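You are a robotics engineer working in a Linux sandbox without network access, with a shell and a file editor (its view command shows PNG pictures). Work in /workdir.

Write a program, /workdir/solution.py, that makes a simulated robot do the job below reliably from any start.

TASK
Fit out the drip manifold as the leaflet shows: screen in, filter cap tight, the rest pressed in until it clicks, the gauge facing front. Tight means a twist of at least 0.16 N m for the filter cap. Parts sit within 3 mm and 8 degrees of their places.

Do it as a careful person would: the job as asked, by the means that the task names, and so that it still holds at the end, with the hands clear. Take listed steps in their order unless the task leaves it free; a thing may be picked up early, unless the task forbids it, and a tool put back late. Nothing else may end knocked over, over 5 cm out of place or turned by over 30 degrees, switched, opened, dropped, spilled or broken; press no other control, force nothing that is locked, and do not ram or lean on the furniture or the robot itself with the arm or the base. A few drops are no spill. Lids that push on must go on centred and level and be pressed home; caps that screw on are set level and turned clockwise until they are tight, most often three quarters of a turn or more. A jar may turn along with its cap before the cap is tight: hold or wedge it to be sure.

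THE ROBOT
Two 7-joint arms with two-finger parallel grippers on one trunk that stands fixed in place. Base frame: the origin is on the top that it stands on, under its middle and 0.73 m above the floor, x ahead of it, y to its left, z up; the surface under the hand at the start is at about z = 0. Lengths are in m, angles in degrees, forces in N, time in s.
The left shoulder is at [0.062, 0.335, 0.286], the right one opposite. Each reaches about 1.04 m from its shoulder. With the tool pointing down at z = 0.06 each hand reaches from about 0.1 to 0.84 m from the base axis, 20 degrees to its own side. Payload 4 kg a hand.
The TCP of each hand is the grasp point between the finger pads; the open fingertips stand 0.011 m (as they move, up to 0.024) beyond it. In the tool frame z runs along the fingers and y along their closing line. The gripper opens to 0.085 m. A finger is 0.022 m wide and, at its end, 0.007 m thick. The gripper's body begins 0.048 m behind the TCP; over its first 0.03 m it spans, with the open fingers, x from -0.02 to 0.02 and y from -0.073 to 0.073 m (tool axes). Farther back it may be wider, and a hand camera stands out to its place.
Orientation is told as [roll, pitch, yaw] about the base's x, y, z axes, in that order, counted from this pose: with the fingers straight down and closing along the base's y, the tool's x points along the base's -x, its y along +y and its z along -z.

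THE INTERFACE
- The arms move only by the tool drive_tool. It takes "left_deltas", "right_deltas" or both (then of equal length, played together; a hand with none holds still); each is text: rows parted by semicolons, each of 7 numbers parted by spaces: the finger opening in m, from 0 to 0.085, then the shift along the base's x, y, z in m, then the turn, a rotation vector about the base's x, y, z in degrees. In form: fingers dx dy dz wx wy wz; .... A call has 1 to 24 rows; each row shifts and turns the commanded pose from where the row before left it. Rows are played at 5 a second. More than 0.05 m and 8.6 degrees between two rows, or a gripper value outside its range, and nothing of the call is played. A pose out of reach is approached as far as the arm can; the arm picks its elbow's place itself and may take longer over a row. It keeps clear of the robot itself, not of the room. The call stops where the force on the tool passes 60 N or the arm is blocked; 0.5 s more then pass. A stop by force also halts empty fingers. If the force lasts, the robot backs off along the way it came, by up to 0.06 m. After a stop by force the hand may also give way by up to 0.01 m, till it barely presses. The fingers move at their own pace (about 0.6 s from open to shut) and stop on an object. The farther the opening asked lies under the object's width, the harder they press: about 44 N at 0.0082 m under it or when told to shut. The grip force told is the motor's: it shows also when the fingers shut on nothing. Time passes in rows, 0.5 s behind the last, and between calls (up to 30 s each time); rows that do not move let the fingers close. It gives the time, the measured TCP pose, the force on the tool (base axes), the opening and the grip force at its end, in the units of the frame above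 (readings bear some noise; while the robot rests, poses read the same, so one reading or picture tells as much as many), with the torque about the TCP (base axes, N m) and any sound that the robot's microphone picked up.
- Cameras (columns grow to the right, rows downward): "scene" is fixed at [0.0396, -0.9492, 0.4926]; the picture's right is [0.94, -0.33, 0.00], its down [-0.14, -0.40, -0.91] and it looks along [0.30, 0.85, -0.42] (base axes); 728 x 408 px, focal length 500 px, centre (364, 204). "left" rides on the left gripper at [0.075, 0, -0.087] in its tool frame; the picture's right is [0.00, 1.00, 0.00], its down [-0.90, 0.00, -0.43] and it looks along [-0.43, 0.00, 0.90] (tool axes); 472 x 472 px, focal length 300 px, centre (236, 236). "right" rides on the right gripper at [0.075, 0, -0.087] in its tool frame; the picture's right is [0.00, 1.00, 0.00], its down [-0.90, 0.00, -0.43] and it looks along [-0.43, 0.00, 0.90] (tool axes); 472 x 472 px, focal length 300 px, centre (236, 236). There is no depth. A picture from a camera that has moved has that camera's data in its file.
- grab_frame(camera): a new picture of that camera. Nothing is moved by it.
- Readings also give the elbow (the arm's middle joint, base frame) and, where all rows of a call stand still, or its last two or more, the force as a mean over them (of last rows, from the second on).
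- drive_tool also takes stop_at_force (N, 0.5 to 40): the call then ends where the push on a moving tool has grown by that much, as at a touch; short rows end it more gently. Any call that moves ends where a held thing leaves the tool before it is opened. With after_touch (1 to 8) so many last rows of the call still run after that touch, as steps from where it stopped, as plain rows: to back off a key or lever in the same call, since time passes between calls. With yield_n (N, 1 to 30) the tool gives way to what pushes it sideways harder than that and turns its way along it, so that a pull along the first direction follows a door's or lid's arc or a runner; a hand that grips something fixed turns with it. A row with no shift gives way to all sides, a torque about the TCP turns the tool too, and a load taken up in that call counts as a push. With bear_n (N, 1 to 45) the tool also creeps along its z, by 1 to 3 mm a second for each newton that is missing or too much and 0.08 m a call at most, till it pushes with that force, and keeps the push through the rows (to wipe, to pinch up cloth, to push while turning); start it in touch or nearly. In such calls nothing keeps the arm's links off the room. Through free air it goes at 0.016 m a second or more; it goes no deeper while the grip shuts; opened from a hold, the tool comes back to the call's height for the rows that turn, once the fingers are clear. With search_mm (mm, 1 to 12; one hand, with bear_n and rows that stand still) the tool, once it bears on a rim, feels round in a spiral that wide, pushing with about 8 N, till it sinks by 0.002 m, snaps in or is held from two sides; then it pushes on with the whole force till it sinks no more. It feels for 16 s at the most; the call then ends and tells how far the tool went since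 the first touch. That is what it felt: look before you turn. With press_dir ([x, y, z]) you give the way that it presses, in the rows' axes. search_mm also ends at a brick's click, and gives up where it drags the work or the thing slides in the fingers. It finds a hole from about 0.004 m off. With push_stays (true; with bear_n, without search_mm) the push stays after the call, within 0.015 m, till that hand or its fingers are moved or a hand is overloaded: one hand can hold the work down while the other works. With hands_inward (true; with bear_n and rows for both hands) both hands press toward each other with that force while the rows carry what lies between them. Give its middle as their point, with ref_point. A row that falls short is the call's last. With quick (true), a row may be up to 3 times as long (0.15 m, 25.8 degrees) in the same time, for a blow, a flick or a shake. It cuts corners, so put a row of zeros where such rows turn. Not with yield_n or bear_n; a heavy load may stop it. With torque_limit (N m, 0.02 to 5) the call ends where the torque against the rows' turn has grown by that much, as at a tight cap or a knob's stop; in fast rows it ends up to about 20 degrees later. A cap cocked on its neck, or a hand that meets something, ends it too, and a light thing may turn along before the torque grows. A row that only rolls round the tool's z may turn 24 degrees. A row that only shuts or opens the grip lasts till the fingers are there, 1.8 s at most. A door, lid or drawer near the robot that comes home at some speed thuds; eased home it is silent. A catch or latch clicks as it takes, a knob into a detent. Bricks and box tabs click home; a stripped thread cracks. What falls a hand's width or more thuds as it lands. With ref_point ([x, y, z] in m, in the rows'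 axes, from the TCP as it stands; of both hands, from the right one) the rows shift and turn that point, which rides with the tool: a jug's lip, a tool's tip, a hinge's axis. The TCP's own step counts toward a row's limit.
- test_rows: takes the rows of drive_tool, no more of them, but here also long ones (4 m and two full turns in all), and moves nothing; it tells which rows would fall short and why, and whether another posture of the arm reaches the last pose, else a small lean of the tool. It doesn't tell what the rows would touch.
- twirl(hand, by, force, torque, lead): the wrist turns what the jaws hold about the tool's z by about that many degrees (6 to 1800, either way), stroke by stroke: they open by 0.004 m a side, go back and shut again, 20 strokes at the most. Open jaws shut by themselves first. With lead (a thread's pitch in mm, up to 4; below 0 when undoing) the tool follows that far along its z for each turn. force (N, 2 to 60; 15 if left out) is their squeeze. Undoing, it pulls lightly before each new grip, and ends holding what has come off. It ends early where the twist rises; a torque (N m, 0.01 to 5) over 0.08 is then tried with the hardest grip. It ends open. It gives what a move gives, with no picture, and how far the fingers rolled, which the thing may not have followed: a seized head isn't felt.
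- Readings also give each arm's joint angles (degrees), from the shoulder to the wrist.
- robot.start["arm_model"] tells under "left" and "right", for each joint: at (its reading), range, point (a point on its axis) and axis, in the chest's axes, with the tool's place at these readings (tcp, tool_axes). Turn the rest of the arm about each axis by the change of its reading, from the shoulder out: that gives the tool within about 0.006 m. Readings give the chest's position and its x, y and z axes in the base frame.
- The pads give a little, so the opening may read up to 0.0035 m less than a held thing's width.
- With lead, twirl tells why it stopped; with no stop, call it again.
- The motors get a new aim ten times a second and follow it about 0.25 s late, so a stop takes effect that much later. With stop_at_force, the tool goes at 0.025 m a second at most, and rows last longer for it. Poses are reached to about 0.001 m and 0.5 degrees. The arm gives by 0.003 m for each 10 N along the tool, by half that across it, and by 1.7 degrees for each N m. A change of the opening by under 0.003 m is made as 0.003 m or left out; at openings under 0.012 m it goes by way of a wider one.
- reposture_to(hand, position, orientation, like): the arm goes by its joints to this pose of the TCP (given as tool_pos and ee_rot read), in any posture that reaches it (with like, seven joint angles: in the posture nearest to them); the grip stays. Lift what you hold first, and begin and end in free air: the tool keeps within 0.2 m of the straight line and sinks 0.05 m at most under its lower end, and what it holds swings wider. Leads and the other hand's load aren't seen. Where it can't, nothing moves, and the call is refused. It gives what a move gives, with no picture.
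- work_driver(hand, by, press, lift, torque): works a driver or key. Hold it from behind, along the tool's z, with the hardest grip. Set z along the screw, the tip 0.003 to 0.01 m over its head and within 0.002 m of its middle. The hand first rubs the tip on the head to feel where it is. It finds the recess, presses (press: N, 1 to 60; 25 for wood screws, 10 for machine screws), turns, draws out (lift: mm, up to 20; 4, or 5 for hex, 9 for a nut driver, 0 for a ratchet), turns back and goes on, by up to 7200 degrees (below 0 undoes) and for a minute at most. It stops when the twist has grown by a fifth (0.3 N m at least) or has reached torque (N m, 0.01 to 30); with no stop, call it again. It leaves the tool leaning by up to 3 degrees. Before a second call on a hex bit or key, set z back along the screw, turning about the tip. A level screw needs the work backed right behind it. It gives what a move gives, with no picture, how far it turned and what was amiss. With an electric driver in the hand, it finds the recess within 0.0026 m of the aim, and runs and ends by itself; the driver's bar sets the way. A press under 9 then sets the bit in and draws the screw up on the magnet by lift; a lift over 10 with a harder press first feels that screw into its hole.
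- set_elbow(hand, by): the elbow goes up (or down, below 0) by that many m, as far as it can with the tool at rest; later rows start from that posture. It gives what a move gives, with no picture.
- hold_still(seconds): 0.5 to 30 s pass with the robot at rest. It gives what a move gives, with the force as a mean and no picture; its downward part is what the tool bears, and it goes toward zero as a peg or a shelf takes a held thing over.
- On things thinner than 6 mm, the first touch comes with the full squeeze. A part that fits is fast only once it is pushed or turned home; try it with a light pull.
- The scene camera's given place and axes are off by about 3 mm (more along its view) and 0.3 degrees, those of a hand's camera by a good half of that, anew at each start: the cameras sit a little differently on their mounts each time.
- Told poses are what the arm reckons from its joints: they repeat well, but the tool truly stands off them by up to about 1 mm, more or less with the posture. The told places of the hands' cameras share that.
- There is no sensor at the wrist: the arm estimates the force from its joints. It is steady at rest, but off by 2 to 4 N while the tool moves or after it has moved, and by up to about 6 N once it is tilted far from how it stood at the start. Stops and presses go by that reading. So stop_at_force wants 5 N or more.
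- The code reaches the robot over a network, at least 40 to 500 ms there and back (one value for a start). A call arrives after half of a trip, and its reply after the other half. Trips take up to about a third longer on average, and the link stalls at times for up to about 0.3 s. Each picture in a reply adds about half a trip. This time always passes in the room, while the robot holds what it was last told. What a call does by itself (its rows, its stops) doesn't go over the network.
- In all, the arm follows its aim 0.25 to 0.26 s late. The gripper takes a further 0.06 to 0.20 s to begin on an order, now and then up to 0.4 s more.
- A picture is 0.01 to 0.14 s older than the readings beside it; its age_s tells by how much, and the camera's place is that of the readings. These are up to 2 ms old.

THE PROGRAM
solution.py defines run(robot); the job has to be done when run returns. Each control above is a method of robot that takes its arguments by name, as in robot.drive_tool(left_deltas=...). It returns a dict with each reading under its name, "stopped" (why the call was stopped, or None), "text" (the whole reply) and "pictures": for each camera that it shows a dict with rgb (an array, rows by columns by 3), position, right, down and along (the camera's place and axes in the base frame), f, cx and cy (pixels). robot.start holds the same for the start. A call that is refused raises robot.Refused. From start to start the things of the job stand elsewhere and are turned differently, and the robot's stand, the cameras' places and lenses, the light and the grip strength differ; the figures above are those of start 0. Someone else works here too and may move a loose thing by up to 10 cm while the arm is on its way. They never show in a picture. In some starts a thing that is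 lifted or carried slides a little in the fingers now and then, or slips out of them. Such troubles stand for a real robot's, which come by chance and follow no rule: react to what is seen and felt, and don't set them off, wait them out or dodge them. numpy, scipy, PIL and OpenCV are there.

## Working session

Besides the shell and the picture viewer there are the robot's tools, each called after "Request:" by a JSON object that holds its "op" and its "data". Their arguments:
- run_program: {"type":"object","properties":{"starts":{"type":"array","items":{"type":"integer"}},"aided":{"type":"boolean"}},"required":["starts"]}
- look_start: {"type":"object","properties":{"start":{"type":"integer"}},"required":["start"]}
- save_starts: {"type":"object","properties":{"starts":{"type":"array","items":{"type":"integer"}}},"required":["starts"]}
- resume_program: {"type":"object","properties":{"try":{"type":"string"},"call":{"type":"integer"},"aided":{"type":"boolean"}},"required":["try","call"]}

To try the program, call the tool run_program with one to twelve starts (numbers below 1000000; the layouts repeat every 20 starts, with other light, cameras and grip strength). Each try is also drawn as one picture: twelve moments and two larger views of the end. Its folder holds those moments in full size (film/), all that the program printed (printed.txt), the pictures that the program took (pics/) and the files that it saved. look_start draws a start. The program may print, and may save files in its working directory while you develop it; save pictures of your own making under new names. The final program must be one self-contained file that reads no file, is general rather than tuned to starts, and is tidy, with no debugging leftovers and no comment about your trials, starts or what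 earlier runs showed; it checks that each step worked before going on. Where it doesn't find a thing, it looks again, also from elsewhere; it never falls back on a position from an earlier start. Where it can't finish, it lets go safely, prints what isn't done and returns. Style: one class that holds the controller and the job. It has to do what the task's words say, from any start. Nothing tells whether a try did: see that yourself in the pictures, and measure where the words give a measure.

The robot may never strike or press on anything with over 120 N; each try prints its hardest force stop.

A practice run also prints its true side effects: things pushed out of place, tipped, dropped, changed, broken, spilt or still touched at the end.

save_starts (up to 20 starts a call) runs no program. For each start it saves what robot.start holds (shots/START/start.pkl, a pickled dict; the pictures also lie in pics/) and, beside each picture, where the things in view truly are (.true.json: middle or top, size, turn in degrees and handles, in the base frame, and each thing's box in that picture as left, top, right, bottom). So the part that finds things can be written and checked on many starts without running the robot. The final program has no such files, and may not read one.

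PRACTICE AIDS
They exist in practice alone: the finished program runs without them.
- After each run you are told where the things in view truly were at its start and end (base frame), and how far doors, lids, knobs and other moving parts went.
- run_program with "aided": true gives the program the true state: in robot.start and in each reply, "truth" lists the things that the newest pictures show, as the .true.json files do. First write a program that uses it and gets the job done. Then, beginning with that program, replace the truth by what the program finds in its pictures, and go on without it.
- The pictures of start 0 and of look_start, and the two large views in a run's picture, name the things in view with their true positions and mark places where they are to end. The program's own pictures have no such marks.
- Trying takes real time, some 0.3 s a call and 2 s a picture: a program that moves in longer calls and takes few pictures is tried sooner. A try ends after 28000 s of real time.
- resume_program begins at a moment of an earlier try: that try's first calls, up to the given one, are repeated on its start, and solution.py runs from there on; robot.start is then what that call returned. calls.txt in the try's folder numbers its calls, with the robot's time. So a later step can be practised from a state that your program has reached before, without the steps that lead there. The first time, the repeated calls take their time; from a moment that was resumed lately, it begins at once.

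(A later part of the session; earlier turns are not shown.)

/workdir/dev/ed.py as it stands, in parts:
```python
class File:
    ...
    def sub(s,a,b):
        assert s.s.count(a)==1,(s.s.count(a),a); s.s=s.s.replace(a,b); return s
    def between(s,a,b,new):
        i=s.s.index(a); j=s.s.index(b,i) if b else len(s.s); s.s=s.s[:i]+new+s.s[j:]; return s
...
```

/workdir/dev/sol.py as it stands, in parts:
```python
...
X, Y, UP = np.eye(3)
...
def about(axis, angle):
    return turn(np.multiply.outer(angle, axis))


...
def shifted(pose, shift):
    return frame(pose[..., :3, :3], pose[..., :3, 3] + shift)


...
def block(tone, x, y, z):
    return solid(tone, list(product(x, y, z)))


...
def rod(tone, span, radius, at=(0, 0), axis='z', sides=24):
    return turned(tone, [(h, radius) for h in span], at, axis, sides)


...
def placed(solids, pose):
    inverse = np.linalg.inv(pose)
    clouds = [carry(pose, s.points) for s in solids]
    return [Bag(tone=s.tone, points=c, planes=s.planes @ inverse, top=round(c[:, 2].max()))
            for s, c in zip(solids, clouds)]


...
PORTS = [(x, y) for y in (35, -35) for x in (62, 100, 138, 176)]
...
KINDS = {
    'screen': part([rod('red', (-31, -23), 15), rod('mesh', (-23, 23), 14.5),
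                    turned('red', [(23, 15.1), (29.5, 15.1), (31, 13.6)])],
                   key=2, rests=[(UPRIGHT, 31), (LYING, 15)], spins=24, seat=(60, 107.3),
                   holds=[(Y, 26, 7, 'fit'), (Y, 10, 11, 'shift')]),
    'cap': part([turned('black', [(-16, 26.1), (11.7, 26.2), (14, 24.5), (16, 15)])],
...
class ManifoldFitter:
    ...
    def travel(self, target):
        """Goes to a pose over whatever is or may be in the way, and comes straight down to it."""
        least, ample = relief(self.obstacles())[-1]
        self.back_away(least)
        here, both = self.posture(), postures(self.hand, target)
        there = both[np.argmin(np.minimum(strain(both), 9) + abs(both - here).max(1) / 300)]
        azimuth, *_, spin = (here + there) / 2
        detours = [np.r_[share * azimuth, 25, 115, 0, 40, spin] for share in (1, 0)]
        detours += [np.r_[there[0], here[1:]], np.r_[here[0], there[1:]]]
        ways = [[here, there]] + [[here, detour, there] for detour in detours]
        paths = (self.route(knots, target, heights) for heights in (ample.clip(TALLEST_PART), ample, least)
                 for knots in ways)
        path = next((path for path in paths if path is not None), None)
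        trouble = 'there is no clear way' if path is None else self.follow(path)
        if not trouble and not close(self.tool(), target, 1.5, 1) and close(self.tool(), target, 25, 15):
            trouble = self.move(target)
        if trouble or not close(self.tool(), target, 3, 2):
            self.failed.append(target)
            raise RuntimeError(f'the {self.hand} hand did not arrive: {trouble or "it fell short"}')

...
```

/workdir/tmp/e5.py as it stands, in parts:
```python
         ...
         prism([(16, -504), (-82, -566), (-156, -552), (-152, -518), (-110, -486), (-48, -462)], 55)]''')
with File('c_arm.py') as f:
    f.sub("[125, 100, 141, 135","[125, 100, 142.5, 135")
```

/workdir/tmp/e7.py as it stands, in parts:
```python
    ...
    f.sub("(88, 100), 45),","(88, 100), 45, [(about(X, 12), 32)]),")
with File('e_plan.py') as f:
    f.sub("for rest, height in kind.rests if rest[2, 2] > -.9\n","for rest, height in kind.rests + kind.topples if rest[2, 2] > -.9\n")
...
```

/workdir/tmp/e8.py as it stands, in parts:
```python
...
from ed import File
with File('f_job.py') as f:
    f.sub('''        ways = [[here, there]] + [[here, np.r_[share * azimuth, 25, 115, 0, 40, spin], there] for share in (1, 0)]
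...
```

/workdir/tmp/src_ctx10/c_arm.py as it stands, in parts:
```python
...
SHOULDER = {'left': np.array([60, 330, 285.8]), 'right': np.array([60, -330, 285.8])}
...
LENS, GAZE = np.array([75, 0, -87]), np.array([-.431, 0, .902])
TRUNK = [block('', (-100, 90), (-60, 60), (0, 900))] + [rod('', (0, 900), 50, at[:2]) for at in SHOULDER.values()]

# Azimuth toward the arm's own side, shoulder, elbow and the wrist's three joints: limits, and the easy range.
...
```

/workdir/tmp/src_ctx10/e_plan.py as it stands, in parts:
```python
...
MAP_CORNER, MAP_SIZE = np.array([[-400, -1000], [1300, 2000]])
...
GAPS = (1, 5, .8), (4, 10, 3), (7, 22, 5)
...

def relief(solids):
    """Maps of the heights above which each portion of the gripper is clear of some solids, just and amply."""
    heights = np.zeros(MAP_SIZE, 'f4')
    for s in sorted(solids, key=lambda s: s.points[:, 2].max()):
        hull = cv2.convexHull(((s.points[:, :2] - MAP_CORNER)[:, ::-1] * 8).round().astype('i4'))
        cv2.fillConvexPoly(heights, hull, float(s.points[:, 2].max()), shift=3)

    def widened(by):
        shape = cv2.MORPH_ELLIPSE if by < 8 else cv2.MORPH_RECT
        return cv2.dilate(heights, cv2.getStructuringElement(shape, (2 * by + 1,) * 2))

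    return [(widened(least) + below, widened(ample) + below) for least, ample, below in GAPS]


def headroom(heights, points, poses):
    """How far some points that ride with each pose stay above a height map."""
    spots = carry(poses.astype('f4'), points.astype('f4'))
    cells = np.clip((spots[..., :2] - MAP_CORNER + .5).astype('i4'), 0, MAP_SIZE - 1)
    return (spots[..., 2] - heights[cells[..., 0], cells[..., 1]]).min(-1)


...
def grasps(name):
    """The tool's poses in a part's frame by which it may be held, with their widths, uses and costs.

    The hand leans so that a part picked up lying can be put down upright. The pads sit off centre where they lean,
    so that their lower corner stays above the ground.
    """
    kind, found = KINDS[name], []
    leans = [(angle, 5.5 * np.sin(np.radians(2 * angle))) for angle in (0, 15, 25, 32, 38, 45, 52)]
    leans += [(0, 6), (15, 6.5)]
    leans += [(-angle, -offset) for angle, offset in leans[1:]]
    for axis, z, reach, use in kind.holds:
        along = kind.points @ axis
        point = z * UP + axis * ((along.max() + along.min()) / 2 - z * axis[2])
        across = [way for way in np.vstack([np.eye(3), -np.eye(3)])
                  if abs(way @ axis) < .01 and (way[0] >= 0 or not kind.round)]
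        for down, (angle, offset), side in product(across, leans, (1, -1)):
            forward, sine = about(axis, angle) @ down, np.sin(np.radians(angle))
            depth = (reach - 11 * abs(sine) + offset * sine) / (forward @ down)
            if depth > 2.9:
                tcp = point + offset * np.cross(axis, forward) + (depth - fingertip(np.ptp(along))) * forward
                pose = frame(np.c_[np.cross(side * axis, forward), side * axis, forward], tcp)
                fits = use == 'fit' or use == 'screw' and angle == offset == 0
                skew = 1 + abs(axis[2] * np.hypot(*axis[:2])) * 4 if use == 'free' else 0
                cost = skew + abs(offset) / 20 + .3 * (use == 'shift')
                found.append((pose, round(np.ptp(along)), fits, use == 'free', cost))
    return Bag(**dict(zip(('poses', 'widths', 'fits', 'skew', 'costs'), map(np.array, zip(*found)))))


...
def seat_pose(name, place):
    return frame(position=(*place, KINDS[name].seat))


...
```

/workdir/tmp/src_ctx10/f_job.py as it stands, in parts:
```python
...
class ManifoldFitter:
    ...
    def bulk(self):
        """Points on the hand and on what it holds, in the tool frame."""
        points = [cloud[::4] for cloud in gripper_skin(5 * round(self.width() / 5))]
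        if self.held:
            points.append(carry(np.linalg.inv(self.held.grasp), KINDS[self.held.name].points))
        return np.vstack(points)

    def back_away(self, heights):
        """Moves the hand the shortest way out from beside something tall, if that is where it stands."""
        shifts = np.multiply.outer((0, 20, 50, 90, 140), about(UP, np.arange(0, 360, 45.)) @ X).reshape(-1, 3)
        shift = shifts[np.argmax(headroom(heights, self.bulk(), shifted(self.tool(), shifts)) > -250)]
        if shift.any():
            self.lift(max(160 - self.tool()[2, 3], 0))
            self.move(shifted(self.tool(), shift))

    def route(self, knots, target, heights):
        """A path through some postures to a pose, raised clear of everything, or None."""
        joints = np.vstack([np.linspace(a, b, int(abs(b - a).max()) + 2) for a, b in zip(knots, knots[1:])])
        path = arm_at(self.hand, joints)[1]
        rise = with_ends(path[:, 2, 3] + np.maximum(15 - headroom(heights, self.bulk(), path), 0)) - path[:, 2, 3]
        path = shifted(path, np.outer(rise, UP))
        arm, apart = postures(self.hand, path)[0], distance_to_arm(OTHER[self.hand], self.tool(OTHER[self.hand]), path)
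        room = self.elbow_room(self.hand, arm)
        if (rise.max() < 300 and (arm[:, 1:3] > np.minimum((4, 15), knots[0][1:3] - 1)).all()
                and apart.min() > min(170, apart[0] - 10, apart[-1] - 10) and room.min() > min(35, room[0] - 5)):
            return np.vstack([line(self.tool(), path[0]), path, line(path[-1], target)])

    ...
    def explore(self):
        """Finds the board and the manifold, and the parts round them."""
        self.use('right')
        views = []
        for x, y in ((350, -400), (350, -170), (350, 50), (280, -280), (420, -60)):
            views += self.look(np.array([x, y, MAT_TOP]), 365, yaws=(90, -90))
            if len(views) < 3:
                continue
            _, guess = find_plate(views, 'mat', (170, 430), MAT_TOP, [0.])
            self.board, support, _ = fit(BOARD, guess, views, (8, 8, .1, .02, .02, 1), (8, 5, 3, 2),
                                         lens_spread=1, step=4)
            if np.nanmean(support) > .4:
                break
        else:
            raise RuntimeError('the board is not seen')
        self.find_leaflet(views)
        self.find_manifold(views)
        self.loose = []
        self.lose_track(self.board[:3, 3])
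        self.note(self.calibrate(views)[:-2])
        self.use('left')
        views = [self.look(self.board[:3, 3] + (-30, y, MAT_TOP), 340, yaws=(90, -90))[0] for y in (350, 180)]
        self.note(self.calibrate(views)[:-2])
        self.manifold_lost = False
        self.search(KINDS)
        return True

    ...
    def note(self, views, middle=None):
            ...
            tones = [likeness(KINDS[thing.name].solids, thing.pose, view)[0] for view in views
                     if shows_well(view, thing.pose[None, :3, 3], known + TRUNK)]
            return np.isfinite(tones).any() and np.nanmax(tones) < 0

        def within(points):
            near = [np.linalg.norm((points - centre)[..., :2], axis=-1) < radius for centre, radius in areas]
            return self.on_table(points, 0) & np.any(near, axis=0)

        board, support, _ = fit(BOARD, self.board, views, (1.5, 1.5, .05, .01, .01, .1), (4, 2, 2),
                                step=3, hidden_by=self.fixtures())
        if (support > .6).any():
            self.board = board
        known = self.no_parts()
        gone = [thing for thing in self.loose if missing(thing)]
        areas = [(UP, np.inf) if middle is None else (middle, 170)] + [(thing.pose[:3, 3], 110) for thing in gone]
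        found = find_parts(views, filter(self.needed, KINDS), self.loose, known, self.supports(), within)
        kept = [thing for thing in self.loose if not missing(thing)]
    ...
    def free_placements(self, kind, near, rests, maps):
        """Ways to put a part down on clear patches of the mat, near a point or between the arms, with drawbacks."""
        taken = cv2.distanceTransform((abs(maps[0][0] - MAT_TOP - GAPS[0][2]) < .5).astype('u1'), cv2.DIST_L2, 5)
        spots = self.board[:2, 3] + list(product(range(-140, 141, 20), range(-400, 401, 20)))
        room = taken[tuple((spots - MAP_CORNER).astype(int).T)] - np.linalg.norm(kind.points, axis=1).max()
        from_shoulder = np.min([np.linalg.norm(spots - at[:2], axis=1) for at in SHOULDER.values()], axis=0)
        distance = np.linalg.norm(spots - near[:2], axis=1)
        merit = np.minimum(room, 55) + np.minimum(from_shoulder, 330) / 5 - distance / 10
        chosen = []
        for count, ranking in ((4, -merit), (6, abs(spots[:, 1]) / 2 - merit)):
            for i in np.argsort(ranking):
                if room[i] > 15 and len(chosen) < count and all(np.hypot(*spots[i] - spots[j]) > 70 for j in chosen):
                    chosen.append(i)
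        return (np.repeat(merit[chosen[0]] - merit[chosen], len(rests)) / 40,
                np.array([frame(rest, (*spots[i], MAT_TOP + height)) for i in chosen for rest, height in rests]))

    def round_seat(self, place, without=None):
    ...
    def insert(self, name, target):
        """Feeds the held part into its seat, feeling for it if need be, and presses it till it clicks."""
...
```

```bash
cd /workdir; grep -h -o "caught [TF][a-z]*" runs/02[3-9]*/log.txt runs/030*/log.txt | sort | uniq -c; grep -H "catch\|caught" runs/02[3-9]*/log.txt runs/030*/log.txt | sed -E 's/runs.//; s/.log.txt//; s/ +/ /g' | cut -c1-90 | paste - - | cut -c1-150 | head -40; grep -H "travel failed.*no clear\|travel failed.*fell short" runs/026*/log.txt runs/030*/log.txt | sed -E 's/runs.//; s/.log.txt//; s/ +/ /g; s/travel failed the//; s/hand did not arrive://' | cut -c1-230
```

```text
      7 caught False
      1 caught True
023_start8: 18 493 v6 catch green	023_start8: 25 502 v9 caught True [181.7 -95.2 9.5] w 18.9
024_start10: 298 738 v68 catch green	024_start10: 299 738 v69 caught False [427.9 150.2 18.5] w 32.0
024_start14: 362 762 v92 catch green	024_start14: 363 762 v93 caught False [437.5 -2.8 18.5] w 32.3
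024_start14: 568 1141 v142 catch stopper	024_start14: 569 1141 v143 caught False [ 450.9 -217.9 17.1] w 28.8
024_start15: 298 676 v67 catch blue	024_start15: 301 679 v69 caught False [ 194.4 -149.5 18.5] w 60.0
026_start123: 186 450 v43 catch yellow	026_start123: 187 450 v44 caught False [ 83.2 -241.8 9.5] w 44.5
030_start133: 213 560 v50 catch green	030_start133: 214 560 v51 caught False [ 176.9 -111.5 9.5] w 31.5
030_start133: 222 577 v54 catch green	030_start133: 233 597 v59 catch green
030_start133: 234 597 v60 caught False [ 99.4 -101.8 9.5] w 34.8	
026_start110: 1 2  left  there is no clear way to [420. 370. 250.] gap [161.1 60. ] q [ -8. 25. 18. 78. -8. 78. -154.] want [[6.0, 11.0, 105.0, 0.0, 64.0, -114.0], [6.0, 11.0, 105.0, -180.0, -64.0, 66.0]]
026_start110: 2 3  left  there is no clear way to [420. 370. 250.] gap [160.9 60. ] q [ -8. 25. 18. 78. -8. 78. -154.] want [[6.0, 11.0, 105.0, 0.0, 64.0, -114.0], [6.0, 11.0, 105.0, -180.0, -64.0, 66.0]]
026_start110: 3 4  left  there is no clear way to [420. 370. 250.] gap [160.9 60. ] q [ -8. 25. 18. 78. -8. 78. -154.] want [[6.0, 11.0, 105.0, 0.0, 64.0, -114.0], [6.0, 11.0, 105.0, -180.0, -64.0, 66.0]]
030_start110: 245 565  right  there is no clear way to [165.4 85.9 77.2] gap [ 74.4 124.1] q [ 80. 35. 6. 94. -4. 51. -72.] want [[-76.0, 34.0, 108.0, -0.0, 38.0, -48.0], [-76.0, 34.0, 108.0, 180.0, -38.0, 132.0]]
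030_start110: 250 575  right  there is no clear way to [165.1 85.8 77.2] gap [74. 56.2] q [ 76. 24. 6. 114. -3. 41. -68.] want [[-76.0, 34.0, 108.0, -0.0, 38.0, 132.0], [-76.0, 34.0, 108.0, 180.0, -38.0, -48.0]]
030_start128: 342 764  left  it fell short to [ 458.6 -371.1 76.5] gap [3.5 0.3] q [ 33. 75. -36. 50. -22. 40. 86.] want [[-45.0, 70.0, 50.0, -64.0, 52.0, 102.0], [-45.0, 70.0, 50.0, 116.0, -52.0, -78.0]]
030_start131: 437 914  left  there is no clear way to [-119.4 -284.2 266.7] gap [846.8 76.3] q [-42. 11. 41. 129. -6. 58. 13.] want [[-106.0, 51.0, 35.0, 0.0, 95.0, 104.0], [-106.0, 51.0, 35.0, -180.0, -95.0, -76.0]]
030_start131: 437 914  left  there is no clear way to [ -27.3 -148.4 185.6] gap [688. 91.] q [-42. 11. 41. 129. -6. 58. 13.] want [[-100.0, 30.0, 89.0, 0.0, 61.0, -85.0], [-100.0, 30.0, 89.0, -180.0, -61.0, 95.0]]
030_start131: 443 928  left  there is no clear way to [-119.5 -223.9 266.7] gap [488.4 123.8] q [ 56. 55. -11. 56. -28. 42. 62.] want [[-108.0, 40.0, 56.0, 0.0, 84.0, 117.0], [-108.0, 40.0, 56.0, -180.0, -84.0, -63.0]]
030_start131: 445 936  right  there is no clear way to [-68.9 140.8 168.1] gap [887.7 150.5] q [-56. 18. 30. 104. -11. 61. 0.] want [[-107.0, 42.0, 73.0, -3.0, 80.0, -12.0], [-107.0, 42.0, 73.0, 177.0, -80.0, 168.0]]
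030_start131: 446 937  left  there is no clear way to [ -89.7 -169.3 191.4] gap [861.1 105.5] q [-15. 17. 18. 98. -6. 66. 124.] want [[-100.0, 35.0, 81.0, -13.0, 66.0, 101.0], [-100.0, 35.0, 81.0, 167.0, -66.0, -79.0]]
030_start131: 450 944  left  there is no clear way to [-109.1 -202.2 185.6] gap [898.8 135. ] q [-14. 17. 18. 98. -6. 66. 124.] want [[-108.0, 39.0, 72.0, 0.0, 68.0, 117.0], [-108.0, 39.0, 72.0, -180.0, -68.0, -63.0]]
030_start131: 456 955  left  there is no clear way to [-124.5 -271.6 266.7] gap [682.8 151.9] q [ 41. 50. -4. 66. -32. 33. 55.] want [[-107.0, 48.0, 39.0, 0.0, 92.0, 118.0], [-107.0, 48.0, 39.0, -180.0, -92.0, -62.0]]
030_start131: 456 955  left  there is no clear way to [-127.5 -283.8 266.7] gap [685.8 151.9] q [ 41. 50. -4. 66. -32. 33. 55.] want [[-107.0, 51.0, 34.0, 0.0, 95.0, 118.0], [-107.0, 51.0, 34.0, -180.0, -95.0, -62.0]]
030_start131: 456 955  left  there is no clear way to [-110.5 -168.5 168.1] gap [671. 61.8] q [ 41. 50. -4. 66. -32. 33. 55.] want [[-108.0, 47.0, 62.0, -1.0, 86.0, -3.0], [-108.0, 47.0, 62.0, 179.0, -86.0, 177.0]]
030_start131: 456 955  left  there is no clear way to [-129.1 -261.4 221.6] gap [682.9 151.9] q [ 41. 50. -4. 66. -32. 33. 55.] want [[-108.0, 47.0, 50.0, 0.0, 83.0, 117.0], [-108.0, 47.0, 50.0, -180.0, -83.0, -63.0]]
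030_start131: 457 962  right  there is no clear way to [-72.9 149.5 168.1] gap [896.5 165.3] q [-57. 19. 29. 103. -10. 61. -0.] want [[-105.0, 43.0, 70.0, 0.0, 82.0, 0.0], [-105.0, 43.0, 70.0, -180.0, -82.0, -180.0]]
030_start131: 558 1141  right  there is no clear way to [-79.6 152.5 168.1] gap [901.7 91.1] q [-62. 18. 22. 104. -7. 60. -94.] want [[-104.0, 44.0, 69.0, 4.0, 82.0, 13.0], [-104.0, 44.0, 69.0, -176.0, -82.0, -167.0]]
030_start131: 565 1151  left  there is no clear way to [ -54.2 -184.6 191.5] gap [642.7 110.7] q [-77. 16. 11. 137. 13. 54. 18.] want [[-109.0, 31.0, 87.0, 13.0, 57.0, -70.0], [-109.0, 31.0, 87.0, -167.0, -57.0, 110.0]]
030_start131: 575 1176  left  it fell short to [ 581.6 -253. 176. ] gap [3.1 0.4] q [ 62. 60. 5. 46. 36. 59. -76.] want [[-61.0, 60.0, 46.0, 41.0, 60.0, -78.0], [-61.0, 60.0, 46.0, -139.0, -60.0, 102.0]]
030_start131: 611 1242  left  there is no clear way to [-119.9 -296.3 266.8] gap [1042.9 150.2] q [-41. 30. -14. 96. 22. 64. 47.] want [[-106.0, 54.0, 28.0, 0.0, 98.0, 134.0], [-106.0, 54.0, 28.0, -180.0, -98.0, -46.0]]
030_start131: 672 1361  right  there is no clear way to [-91.4 139.4 168.1] gap [252. 165.1] q [ 58. 32. -10. 94. -31. 47. -91.] want [[-110.0, 43.0, 72.0, -3.0, 81.0, -10.0], [-110.0, 43.0, 72.0, 177.0, -81.0, 170.0]]
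030_start131: 672 1361  right  there is no clear way to [-95.4 148.1 168.1] gap [253.7 150.2] q [ 58. 32. -10. 94. -31. 47. -91.] want [[-108.0, 44.0, 69.0, 1.0, 82.0, 2.0], [-108.0, 44.0, 69.0, -179.0, -82.0, -178.0]]
030_start132: 314 694  right  there is no clear way to [ 15.8 -475.2 141.3] gap [621.5 165. ] q [104. 42. -7. 73. 7. 80. 8.] want [[91.0, 19.0, 131.0, -9.0, 59.0, -9.0], [91.0, 19.0, 131.0, 171.0, -59.0, 171.0]]
030_start132: 314 694  right  there is no clear way to [ 520.7 -143. 192. ] gap [657.2 150.9] q [104. 42. -7. 73. 7. 80. 8.] want [[-28.0, 27.0, 94.0, -13.0, 53.0, 66.0], [-28.0, 27.0, 94.0, 167.0, -53.0, -114.0]]
030_start132: 314 694  right  there is no clear way to [533.2 26.9 191.8] gap [616.3 121.9] q [104. 42. -7. 73. 7. 80. 8.] want [[-41.0, 37.0, 76.0, -9.0, 58.0, 46.0], [-41.0, 37.0, 76.0, 171.0, -58.0, -134.0]]
030_start132: 314 694  right  there is no clear way to [ 68. -486.5 141.3] gap [642. 179.9] q [104. 42. -7. 73. 7. 80. 8.] want [[74.0, 20.0, 130.0, -8.0, 60.0, -8.0], [74.0, 20.0, 130.0, 172.0, -60.0, 172.0]]
030_start132: 314 694  right  there is no clear way to [ 155.8 -446.5 141.3] gap [629.3 150.4] q [104. 42. -7. 73. 7. 80. 8.] want [[40.0, 20.0, 130.0, -6.0, 60.0, -6.0], [40.0, 20.0, 130.0, 174.0, -60.0, 174.0]]
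030_start132: 314 694  right  there is no clear way to [522. 102. 191.8] gap [595.9 107.5] q [104. 42. -7. 73. 7. 80. 8.] want [[-46.0, 42.0, 68.0, -7.0, 60.0, 34.0], [-46.0, 42.0, 68.0, 173.0, -60.0, -146.0]]
030_start132: 314 694  right  there is no clear way to [ 83.2 -489.3 141.4] gap [648.3 165.2] q [104. 42. -7. 73. 7. 80. 8.] want [[64.0, 20.0, 130.0, -11.0, 59.0, -11.0], [64.0, 20.0, 130.0, 169.0, -59.0, 169.0]]
030_start132: 314 694  right  there is no clear way to [522.4 144. 191.7] gap [595.2 107.5] q [104. 42. -7. 73. 7. 80. 8.] want [[-49.0, 46.0, 59.0, -7.0, 65.0, 36.0], [-49.0, 46.0, 59.0, 173.0, -65.0, -144.0]]
030_start132: 314 694  right  there is no clear way to [ 15. -516.5 168.9] gap [661.7 149.9] q [104. 42. -7. 73. 7. 80. 8.] want [[100.0, 8.0, 130.0, -3.0, 57.0, -8.0], [100.0, 8.0, 130.0, 177.0, -57.0, 172.0]]
030_start132: 314 694  right  there is no clear way to [368.4 314.8 189.5] gap [474.8 83.7] q [104. 42. -7. 73. 7. 80. 8.] want [[-69.0, 45.0, 66.0, -13.0, 47.0, 31.0], [-69.0, 45.0, 66.0, 167.0, -47.0, -149.0]]
030_start132: 314 694  right  there is no clear way to [571.9 -45.1 191.9] gap [670.4 136.4] q [104. 42. -7. 73. 7. 80. 8.] want [[-34.0, 37.0, 77.0, -11.0, 59.0, 54.0], [-34.0, 37.0, 77.0, 169.0, -59.0, -126.0]]
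030_start132: 314 694  right  there is no clear way to [513. 199.1 191.7] gap [588.8 79.1] q [104. 42. -7. 73. 7. 80. 8.] want [[-50.0, 50.0, 51.0, -1.0, 67.0, 5.0], [-50.0, 50.0, 51.0, 179.0, -67.0, -175.0]]
030_start132: 314 694  right  there is no clear way to [550.9 81.3 191.8] gap [626.4 121.9] q [104. 42. -7. 73. 7. 80. 8.] want [[-44.0, 44.0, 63.0, -9.0, 64.0, 47.0], [-44.0, 44.0, 63.0, 171.0, -64.0, -133.0]]
030_start132: 314 694  right  there is no clear way to [568.9 10.7 191.8] gap [654.4 136.4] q [104. 42. -7. 73. 7. 80. 8.] want [[-39.0, 41.0, 69.0, -11.0, 63.0, 58.0], [-39.0, 41.0, 69.0, 169.0, -63.0, -122.0]]
030_start132: 314 694  right  there is no clear way to [ 34.2 -539.8 169. ] gap [687.5 149.9] q [104. 42. -7. 73. 7. 80. 8.] want [[95.0, 11.0, 127.0, -2.0, 58.0, -4.0], [95.0, 11.0, 127.0, 178.0, -58.0, 176.0]]
030_start132: 314 694  right  there is no clear way to [ -3.3 -539.8 169. ] gap [682.7 149.9] q [104. 42. -7. 73. 7. 80. 8.] want [[102.0, 11.0, 126.0, -4.0, 58.0, -10.0], [102.0, 11.0, 126.0, 176.0, -58.0, 170.0]]
030_start132: 314 694  right  there is no clear way to [537.3 171.2 191.7] gap [610.9 93.2] q [104. 42. -7. 73. 7. 80. 8.] want [[-48.0, 50.0, 51.0, -4.0, 67.0, 19.0], [-48.0, 50.0, 51.0, 176.0, -67.0, -161.0]]
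030_start132: 314 694  right  there is no clear way to [429.5 283.9 189.5] gap [522.6 83.7] q [104. 42. -7. 73. 7. 80. 8.] want [[-62.0, 45.0, 66.0, -10.0, 45.0, 23.0], [-62.0, 45.0, 66.0, 170.0, -45.0, -157.0]]
030_start132: 314 694  right  there is no clear way to [476. 241.9 189.6] gap [558.2 96.8] q [104. 42. -7. 73. 7. 80. 8.] want [[-59.0, 45.0, 66.0, -16.0, 48.0, 38.0], [-59.0, 45.0, 66.0, 164.0, -48.0, -142.0]]
030_start132: 314 694  right  there is no clear way to [ 27.7 -557.5 169. ] gap [704. 149.9] q [104. 42. -7. 73. 7. 80. 8.] want [[96.0, 13.0, 124.0, -2.0, 58.0, -5.0], [96.0, 13.0, 124.0, 178.0, -58.0, 175.0]]
030_start132: 314 694  right  there is no clear way to [366.6 363.7 189.5] gap [493.4 71.1] q [104. 42. -7. 73. 7. 80. 8.] want [[-67.0, 51.0, 55.0, -4.0, 50.0, 9.0], [-67.0, 51.0, 55.0, 176.0, -50.0, -171.0]]
030_start132: 314 694  right  there is no clear way to [576. 53.6 191.8] gap [654.4 121.9] q [104. 42. -7. 73. 7. 80. 8.] want [[-40.0, 44.0, 63.0, -9.0, 64.0, 44.0], [-40.0, 44.0, 63.0, 171.0, -64.0, -136.0]]
030_start132: 314 694  right  there is no clear way to [503.7 201.7 189.6] gap [579.7 96.8] q [104. 42. -7. 73. 7. 80. 8.] want [[-55.0, 42.0, 71.0, -15.0, 44.0, 33.0], [-55.0, 42.0, 71.0, 165.0, -44.0, -147.0]]
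030_start132: 314 694  right  there is no clear way to [405.9 341.5 189.5] gap [519.6 83.7] q [104. 42. -7. 73. 7. 80. 8.] want [[-66.0, 51.0, 53.0, -11.0, 52.0, 26.0], [-66.0, 51.0, 53.0, 169.0, -52.0, -154.0]]
030_start132: 314 694  right  there is no clear way to [ 586.4 -112.6 189.9] gap [705.6 137.9] q [104. 42. -7. 73. 7. 80. 8.] want [[-32.0, 30.0, 94.0, -28.0, 41.0, 66.0], [-32.0, 30.0, 94.0, 152.0, -41.0, -114.0]]
030_start132: 314 694  right  there is no clear way to [593.9 -37.7 191.9] gap [689.7 136.4] q [104. 42. -7. 73. 7. 80. 8.] want [[-33.0, 40.0, 71.0, -10.0, 61.0, 53.0], [-33.0, 40.0, 71.0, 170.0, -61.0, -127.0]]
030_start132: 314 694  right  there is no clear way to [577.5 65. 191.8] gap [654.5 121.9] q [104. 42. -7. 73. 7. 80. 8.] want [[-41.0, 45.0, 61.0, -9.0, 65.0, 44.0], [-41.0, 45.0, 61.0, 171.0, -65.0, -136.0]]
030_start132: 314 694  right  there is no clear way to [562.6 168.6 191.7] gap [636. 79.1] q [104. 42. -7. 73. 7. 80. 8.] want [[-45.0, 52.0, 47.0, 0.0, 69.0, -0.0], [-45.0, 52.0, 47.0, -180.0, -69.0, 180.0]]
030_start132: 314 694  right  there is no clear way to [ 50.3 -568.7 169. ] gap [718.6 149.9] q [104. 42. -7. 73. 7. 80. 8.] want [[92.0, 14.0, 122.0, -1.0, 59.0, -1.0], [92.0, 14.0, 122.0, 179.0, -59.0, 179.0]]
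030_start132: 314 694  right  there is no clear way to [474.7 292.5 189.5] gap [568.4 96.8] q [104. 42. -7. 73. 7. 80. 8.] want [[-62.0, 51.0, 53.0, -16.0, 55.0, 38.0], [-62.0, 51.0, 53.0, 164.0, -55.0, -142.0]]
030_start132: 314 694  right  there is no clear way to [ 0.3 -572.3 169. ] gap [715.4 149.9] q [104. 42. -7. 73. 7. 80. 8.] want [[100.0, 15.0, 121.0, -3.0, 59.0, -9.0], [100.0, 15.0, 121.0, 177.0, -59.0, 171.0]]
030_start132: 314 694  right  there is no clear way to [504.3 256.4 189.5] gap [588.7 96.8] q [104. 42. -7. 73. 7. 80. 8.] want [[-58.0, 49.0, 58.0, -15.0, 51.0, 35.0], [-58.0, 49.0, 58.0, 165.0, -51.0, -145.0]]
030_start132: 314 694  right  there is no clear way to [369. 363.3 176.3] gap [494.9 62.1] q [104. 42. -7. 73. 7. 80. 8.] want [[-58.0, 48.0, 72.0, 41.0, 31.0, -62.0], [-58.0, 48.0, 72.0, -139.0, -31.0, 118.0]]
030_start132: 314 694  right  there is no clear way to [530.6 197.1 189.6] gap [606. 96.8] q [104. 42. -7. 73. 7. 80. 8.] want [[-52.0, 44.0, 68.0, -13.0, 45.0, 30.0], [-52.0, 44.0, 68.0, 167.0, -45.0, -150.0]]
030_start132: 314 694  right  there is no clear way to [460.8 335.8 189.5] gap [568.5 71.1] q [104. 42. -7. 73. 7. 80. 8.] want [[-59.0, 54.0, 48.0, 1.0, 53.0, -2.0], [-59.0, 54.0, 48.0, -179.0, -53.0, 178.0]]
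030_start132: 314 694  right  there is no clear way to [ 65.6 -576.7 169. ] gap [729.2 164.9] q [104. 42. -7. 73. 7. 80. 8.] want [[85.0, 15.0, 121.0, -3.0, 59.0, -8.0], [85.0, 15.0, 121.0, 177.0, -59.0, 172.0]]
030_start132: 314 694  right  there is no clear way to [417.7 346. 176.3] gap [531.9 62.1] q [104. 42. -7. 73. 7. 80. 8.] want [[-53.0, 49.0, 69.0, 42.0, 36.0, -66.0], [-53.0, 49.0, 69.0, -138.0, -36.0, 114.0]]
030_start132: 314 694  right  there is no clear way to [ 190.8 -541.3 169. ] gap [729.7 150.1] q [104. 42. -7. 73. 7. 80. 8.] want [[51.0, 14.0, 122.0, -6.0, 58.0, -17.0], [51.0, 14.0, 122.0, 174.0, -58.0, 163.0]]
030_start132: 314 694  right  there is no clear way to [304.1 419.6 176.2] gap [469.3 62.1] q [104. 42. -7. 73. 7. 80. 8.] want [[-66.0, 50.0, 67.0, 32.0, 29.0, -47.0], [-66.0, 50.0, 67.0, -148.0, -29.0, 133.0]]
030_start132: 314 694  right  there is no clear way to [524.5 258.4 189.5] gap [608.9 96.8] q [104. 42. -7. 73. 7. 80. 8.] want [[-56.0, 51.0, 54.0, -13.0, 53.0, 32.0], [-56.0, 51.0, 54.0, 167.0, -53.0, -148.0]]
030_start132: 314 694  right  there is no clear way to [518.7 303.5 189.5] gap [613.7 71.1] q [104. 42. -7. 73. 7. 80. 8.] want [[-53.0, 55.0, 46.0, 4.0, 54.0, -9.0], [-53.0, 55.0, 46.0, -176.0, -54.0, 171.0]]
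030_start132: 314 694  right  there is no clear way to [ 130.4 -566. 169. ] gap [734. 165.1] q [104. 42. -7. 73. 7. 80. 8.] want [[67.0, 14.0, 122.0, -6.0, 58.0, -17.0], [67.0, 14.0, 122.0, 174.0, -58.0, 163.0]]
030_start132: 314 694  right  there is no clear way to [468.9 312.5 176.3] gap [568.3 90.6] q [104. 42. -7. 73. 7. 80. 8.] want [[-62.0, 46.0, 76.0, -30.0, 22.0, 41.0], [-62.0, 46.0, 76.0, 150.0, -22.0, -139.0]]
030_start132: 314 694  right  there is no clear way to [ 21.5 -579.4 169. ] gap [724.9 179.9] q [104. 42. -7. 73. 7. 80. 8.] want [[90.0, 14.0, 122.0, -9.0, 57.0, -24.0], [90.0, 14.0, 122.0, 171.0, -57.0, 156.0]]
030_start132: 314 694  right  there is no clear way to [445.8 348.3 176.3] gap [558.7 70. ] q [104. 42. -7. 73. 7. 80. 8.] want [[-55.0, 48.0, 70.0, 30.0, 26.0, -42.0], [-55.0, 48.0, 70.0, -150.0, -26.0, 138.0]]
030_start132: 314 694  right  there is no clear way to [337.7 412.3 214.9] gap [494.7 70. ] q [104. 42. -7. 73. 7. 80. 8.] want [[-68.0, 47.0, 66.0, 10.0, 28.0, -15.0], [-68.0, 47.0, 66.0, -170.0, -28.0, 165.0]]
030_start132: 314 694  right  there is no clear way to [242.9 461.1 176.2] gap [450.4 56.9] q [104. 42. -7. 73. 7. 80. 8.] want [[-69.0, 56.0, 54.0, 35.0, 41.0, -57.0], [-69.0, 56.0, 54.0, -145.0, -41.0, 123.0]]
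030_start132: 314 694  right  there is no clear way to [396.6 388.8 214.9] gap [533.1 70. ] q [104. 42. -7. 73. 7. 80. 8.] want [[-62.0, 47.0, 65.0, 18.0, 29.0, -26.0], [-62.0, 47.0, 65.0, -162.0, -29.0, 154.0]]
030_start132: 314 694  right  there is no clear way to [543.9 258.7 176.3] gap [627.7 79.7] q [104. 42. -7. 73. 7. 80. 8.] want [[-47.0, 46.0, 77.0, 24.0, 20.0, -33.0], [-47.0, 46.0, 77.0, -156.0, -20.0, 147.0]]
030_start132: 314 694  right  there is no clear way to [ 261.8 -504. 169. ] gap [725. 120.1] q [104. 42. -7. 73. 7. 80. 8.] want [[32.0, 15.0, 120.0, -9.0, 58.0, -26.0], [32.0, 15.0, 120.0, 171.0, -58.0, 154.0]]
030_start132: 314 694  right  there is no clear way to [ 140. -720. 220.] gap [886.7 61.6] q [104. 42. -7. 73. 7. 80. 8.] want [[78.0, 17.0, 103.0, 0.0, 60.0, 102.0], [78.0, 17.0, 103.0, -180.0, -60.0, -78.0]]
030_start132: 314 694  right  there is no clear way to [ 120.7 -571.8 169. ] gap [736.9 165.1] q [104. 42. -7. 73. 7. 80. 8.] want [[69.0, 14.0, 122.0, -7.0, 58.0, -19.0], [69.0, 14.0, 122.0, 173.0, -58.0, 161.0]]
030_start132: 314 694  right  there is no clear way to [ 140. -720. 220.] gap [886.7 61.6] q [104. 42. -7. 73. 7. 80. 8.] want [[78.0, 17.0, 103.0, 0.0, 60.0, 102.0], [78.0, 17.0, 103.0, -180.0, -60.0, -78.0]]
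030_start132: 314 694  right  there is no clear way to [ 274.5 -481.5 169. ] gap [711.2 105.1] q [104. 42. -7. 73. 7. 80. 8.] want [[24.0, 14.0, 122.0, -11.0, 56.0, -32.0], [24.0, 14.0, 122.0, 169.0, -56.0, 148.0]]
030_start132: 314 694  right  there is no clear way to [474.4 352.2 176.3] gap [586.7 90.6] q [104. 42. -7. 73. 7. 80. 8.] want [[-63.0, 51.0, 66.0, -26.0, 27.0, 37.0], [-63.0, 51.0, 66.0, 154.0, -27.0, -143.0]]
030_start132: 314 694  right  there is no clear way to [522.3 317.4 176.3] gap [620.7 90.6] q [104. 42. -7. 73. 7. 80. 8.] want [[-58.0, 50.0, 68.0, -20.0, 25.0, 28.0], [-58.0, 50.0, 68.0, 160.0, -25.0, -152.0]]
030_start132: 428 918  left  there is no clear way to [147.2 466.5 140.7] gap [640. 165.6] q [97. 30. -4. 89. 2. 61. 63.] want [[44.0, 21.0, 129.0, 8.0, 60.0, 8.0], [44.0, 21.0, 129.0, -172.0, -60.0, -172.0]]
030_start132: 430 925  right  there is no clear way to [-74. 140.2 168.5] gap [887.6 61.7] q [-48. 20. 41. 104. -15. 62. -85.] want [[-108.0, 42.0, 73.0, -3.0, 80.0, -11.0], [-108.0, 42.0, 73.0, 177.0, -80.0, 169.0]]
030_start132: 569 1183  right  there is no clear way to [-63.4 148.9 168.6] gap [894.2 76. ] q [-45. 20. 44. 104. -16. 62. -85.] want [[-105.0, 43.0, 71.0, -0.0, 81.0, -0.0], [-105.0, 43.0, 71.0, 180.0, -81.0, 180.0]]
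030_start133: 225 580  left  there is no clear way to [ 108.4 -111.6 64.5] gap [ 9.8 47.2] q [ 108. 42. 37. 105. -35. 45. -101.] want [[-74.0, 39.0, 104.0, -22.0, 43.0, -61.0], [-74.0, 39.0, 104.0, 158.0, -43.0, 119.0]]
030_start133: 503 1196  right  there is no clear way to [-70.5 140.2 168.1] gap [604.2 150.3] q [-104. 19. 0. 131. 8. 59. 8.] want [[-108.0, 42.0, 73.0, -3.0, 80.0, -11.0], [-108.0, 42.0, 73.0, 177.0, -80.0, 169.0]]
030_start133: 620 1446  right  there is no clear way to [-62.6 149.7 168. ] gap [858.3 135. ] q [ 6. 42. 20. 74. -31. 62. -98.] want [[-104.0, 43.0, 71.0, -0.0, 81.0, -1.0], [-104.0, 43.0, 71.0, 180.0, -81.0, 179.0]]
030_start137: 157 418  left  it fell short to [473.7 309.1 84.2] gap [3.2 0.3] q [ 2. 32. -1. 110. 2. 38. 25.] want [[-3.0, 32.0, 111.0, 0.0, 37.0, 27.0], [-3.0, 32.0, 111.0, -180.0, -37.0, -153.0]]
030_start137: 235 564  right  it fell short to [454.2 469.8 75.1] gap [3.2 0.5] q [ 44. 78. -38. 42. -1. 25. 52.] want [[-55.0, 73.0, 44.0, 61.0, 32.0, -80.0], [-55.0, 73.0, 44.0, -119.0, -32.0, 100.0]]
```

```bash
cd /workdir; cat tmp/t62.py; cat tmp/t13.py | head -40
```

```text
# kinematic mock of the first moves
import sys; sys.path.insert(0,'/workdir/dev')
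from dv import *
from multiprocessing import Pool
cv2.setNumThreads(1)
class Mock:
    class Refused(Exception): pass
    def __init__(s,st): s.start=st; s.st={k:v for k,v in st.items() if k!='pictures'}; s.F=None; s.log=[]; s.ymax=0
    def put(s,h,T,q=None):
        s.st[h+'_tool_pos']=T[:3,3]/1000; s.st[h+'_ee_rot']=Rotation.from_matrix(T[:3,:3]@DOWN).as_euler('xyz',degrees=True)
        s.F.state.update(s.st); q=s.F.posture() if q is None else q
        s.st[h+'_joint angles']=[-q[0],q[1],0,q[2],SIDE[h]*q[3],q[4],SIDE[h]*q[5]]; s.st[h+'_elbow']=arm_at(h,q)[0]/1000
        s.ymax=max(s.ymax,carry(T,s.F.bulk())[:,1].max())
    def rep(s): return dict(s.st,stopped=None,text='')
    def drive_tool(s,**a):
        h=s.F.hand
        for row in a[h+'_deltas'].split(';'):
            r=np.array(row.split(),float); T=tool_of(s.st,h); s.put(h,frame(turn(r[4:])@T[:3,:3],T[:3,3]+r[1:4]*1000))
        s.log.append(h[0]); return s.rep()
    def set_elbow(s,hand,by): s.put(hand,tool_of(s.st,hand)); s.log.append('E'); return s.rep()
    def reposture_to(s,hand,position,orientation,like):
        T=frame(DOWN,np.array(position)*1000); s.put(hand,T,postures(hand,T)[0]); s.log.append('R'); return s.rep()
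def job(a):
    n,dy=a
    st=pickle.load(open(f'/workdir/shots/{n}/start.pkl','rb'))
    if dy is not None:
        rng=np.random.default_rng(dy); st=dict(st)
        for h in SIDE: st[h+'_tool_pos']=np.array(st[h+'_tool_pos'])+rng.uniform(-1,1,3)*(.04,.08,.03)
    M=Mock(st); F=M.F=ManifoldFitter(M); F.picture=lambda:None
    try:
        F.use('right')
        for x,y in ((350,-400),(350,-170),(350,50),(280,-280),(420,-60)): F.look(np.array([x,y,MAT_TOP]),365,yaws=(90,-90))
        return None
    except Exception as e: return a,np.round(st['left_tool_pos'],2),np.round(st['right_tool_pos'],2),''.join(M.log),str(e)
S=list(range(20))+list(range(200,240))
with Pool(2) as P:
    for r in P.map(job,[(n,None) for n in S]+[(n,n+k) for n in S for k in (0,1000)]+[(6,k) for k in range(10)]):
        if r: print(*r)
# offline: random lying parts in awkward places -> grasp or shove?   t13.py SEED RUN VIEW REGION N [name]
import sys; sys.path.insert(0,'/workdir/dev')
from dv import *
rng=np.random.default_rng(int(sys.argv[1])); v=ld(sys.argv[2],int(sys.argv[3])); F=fitter(v); F.failed=[]; F.loose=[]; F.held=None
region,N=sys.argv[4],int(sys.argv[5]); name=sys.argv[6] if len(sys.argv)>6 else 'blue'; K=KINDS[name]; r=[h for R,h in K.rests if abs(R[2,2])<.1][0]
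B=F.board[:3,3]*(1,1,0); obs=F.obstacles(); sk=skin(K.solids,2)
def depth(P):
    pts=carry(P,sk); d=0
    for s in obs:
        if np.linalg.norm(np.clip(P[:3,3],s.points.min(0),s.points.max(0))-P[:3,3])<35: d=max(d,-(pts@s.planes[:,:3].T+s.planes[:,3]).max(1).min())
    return d
def lying(p,yaw): 
    p=np.array(p,float); return levelled(K,frame(about(UP,yaw)@LYING,np.r_[p[:2],max(grounds(F.supports(),np.r_[p[:2],0],0))+r+(0.3)]))
def sample_pose():
    while 1:
        yaw=rng.uniform(0,360)
        if region=='groove':
            global obs
            foot=rng.uniform(186,198); F.leaflet=frame(position=B+(foot+3,0,0)); obs=placed(BOARD[:1],F.board)+placed([solid('',[(x,y,z) for y in (-210,210) for x,z in ((0,0),(170,0),(159,275))])],frame(position=B+(foot,0,0)))
            for _ in range(300):
                P=lying(B+(rng.uniform(176,foot-3),rng.uniform(-230,230),0),rng.uniform(0,360)); P=frame(turn(P[:3,1]*rng.choice([0,rng.uniform(-40,40)]))@P[:3,:3],P[:3,3]); P[2,3]=9.5
                while depth(P)>.3 or carry(P,sk)[:,2].min()<-.2: P[2,3]+=.5
                if P[2,3]<13.5: return P
        if region=='window':
            P=lying(B+(rng.uniform(-250,340),590,0),yaw); P[1,3]+=B[1]+612.5-carry(P,sk)[:,1].max(); return P
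        if region=='racks': p=B+(rng.uniform(-125,10),rng.uniform(-425,-230),0)
        if region=='man': p=carry(F.manifold,np.array([[rng.uniform(-220,220),rng.uniform(-85,85),0]]))[0]
        if region=='pipes': p=carry(F.manifold,np.array([[rng.uniform(40,200),rng.uniform(-25,25),0]]))[0]
        if region=='table':
            p=B+(rng.uniform(-420,365),rng.uniform(-594,594),0)
            if F.margin(p)>0 or p[0]-B[0]>170 and abs(p[1]-B[1])<290: continue
        P=lying(p,yaw); d=depth(P)
        if d<.4 and (region=='table' or depth(P@frame(position=(0,0,0)))<.4 and max(depth(shifted(P,3*w)) for w in (X,-X,Y,-Y))>.5 or rng.random()<.1): return P
place=SEATS[-1][1]; bad=0; t0=time.time()
for i in range(N):
    th=Bag(name=name,pose=sample_pose()); F.loose=[th]; F.failed=[]; txt=f"{(th.pose[:3,3]-B).round()} ax{th.pose[:2,2].round(1)} "; show_=False
    for k in range(4):
        c=F.plan(th,place,quick=True).cost; txt+=f'c{c:.1f} '
        if c<10: break
        t1=time.time(); P=F.plan_shove(th); show_=True
```

```bash
cd /workdir; cp -r dev/src tmp/src_ctx11a; cat > tmp/e1.py <<'E'
import sys; sys.path.insert(0,'/workdir/dev')
from ed import File
with File('c_arm.py') as f:
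    f.sub("""TRUNK = [block('', (-100, 90), (-60, 60), (0, 900))] + [rod('', (0, 900), 50, at[:2]) for at in SHOULDER.values()]
""","""
# The mast with the plate that juts out from it, and the posts under the shoulders.
OVERHANG = 86
TRUNK = ([rod('', (0, 900), 52), block('', (-120, 76), (-28, 28), (OVERHANG, 900))]
         + [rod('', (0, 900), 50, at[:2]) for at in SHOULDER.values()])
""")
with File('e_plan.py') as f:
    f.between("def relief(solids):","def headroom(",'''def relief(solids):
    """Maps of the heights above which each portion of the gripper is clear of some solids, just and amply.

    The fingers and their links may reach under an overhang.
    """
    low, every = np.zeros((2, *MAP_SIZE), 'f4')
    for s in sorted(solids, key=lambda s: s.points[:, 2].max()):
        hull = cv2.convexHull(((s.points[:, :2] - MAP_CORNER)[:, ::-1] * 8).round().astype('i4'))
        for heights in (every, low) if s.points[:, 2].min() < OVERHANG else (every,):
            cv2.fillConvexPoly(heights, hull, float(s.points[:, 2].max()), shift=3)

    def widened(heights, by):
        shape = cv2.MORPH_ELLIPSE if by < 8 else cv2.MORPH_RECT
        return cv2.dilate(heights, cv2.getStructuringElement(shape, (2 * by + 1,) * 2))

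    return [(widened(heights, least) + below, widened(every, ample) + below)
            for heights, (least, ample, below) in zip((low, low, every), GAPS)]


''')
    f.sub("""                cost = skew + abs(offset) / 20 + .3 * (use == 'shift')
""","""                cost = skew + abs(offset) / 20 + (use == 'shift') * (2.5 if kind.barbed and axis[2] > .9 else .3)
""")
with File('f_job.py') as f:
    f.sub("(8, 8, .1, .02, .02, 1)","(8, 8, .001, .001, .001, 1)")
    f.sub("(1.5, 1.5, .05, .01, .01, .1)","(1.5, 1.5, .001, .001, .001, .1)")
    f.sub("MAT_TOP - GAPS[0][2]) < .5)","MAT_TOP - GAPS[0][2]) < 2)")
    f.sub("""                    chosen.append(i)
""","""                    chosen.append(i)
        if not chosen:
            raise LookupError('there is no clear patch on the mat')
""")
    f.between("    def back_away(self, heights):","    def route(",'''    def in_the_open(self, pose, heights):
        """The tool pose itself or, if that is close beside something tall, the nearest one that is clear."""
        outward = np.multiply.outer((0, 20, 50, 90, 140), about(UP, np.arange(0, 360, 45.)) @ X).reshape(-1, 3)
        shifts = np.vstack([outward + rise * UP for rise in (0, 60, 130)])
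        room = headroom(heights, self.bulk(), shifted(pose, shifts))
        lengths = np.where(room > 0, np.linalg.norm(shifts, axis=1), np.inf)
        return pose if room[0] > -250 else shifted(pose, shifts[lengths.argmin()])

''')
E
python3 tmp/e1.py; grep -n "TALLEST_PART" dev/src/*.py; python3 - <<'E'
import sys; sys.path.insert(0,'/workdir/dev')
from dv import *
for n,p in (('gauge',PORTS[0]),):
    print([ (round(s.points[:,2].min()),round(s.points[:,2].max())) for s in placed(KINDS[n].solids,seat_pose(n,p))])
for n in KINDS: print(n,[round(s.points[:,2].min()) for s in placed(KINDS[n].solids,seat_pose(n,(0,0)))])
E
```

```text
dev/src/b_models.py:8:MAT_TOP, RACK_TOP, PORT_TOP, TALLEST_PART = 9, 24, 67, 78
dev/src/f_job.py:177:        paths = (self.route(knots, target, heights) for heights in (ample.clip(TALLEST_PART), ample, least)
[(78, 120), (80, 118), (73, 79), (67, 73), (56, 67)]
screen [29, 37, 83]
cap [67]
handle [64, 76, 67]
gauge [78, 80, 73, 67, 56]
blue [57, 67, 72, 83]
green [57, 67, 72, 83]
yellow [57, 67, 72, 83]
stopper [57, 67]
```

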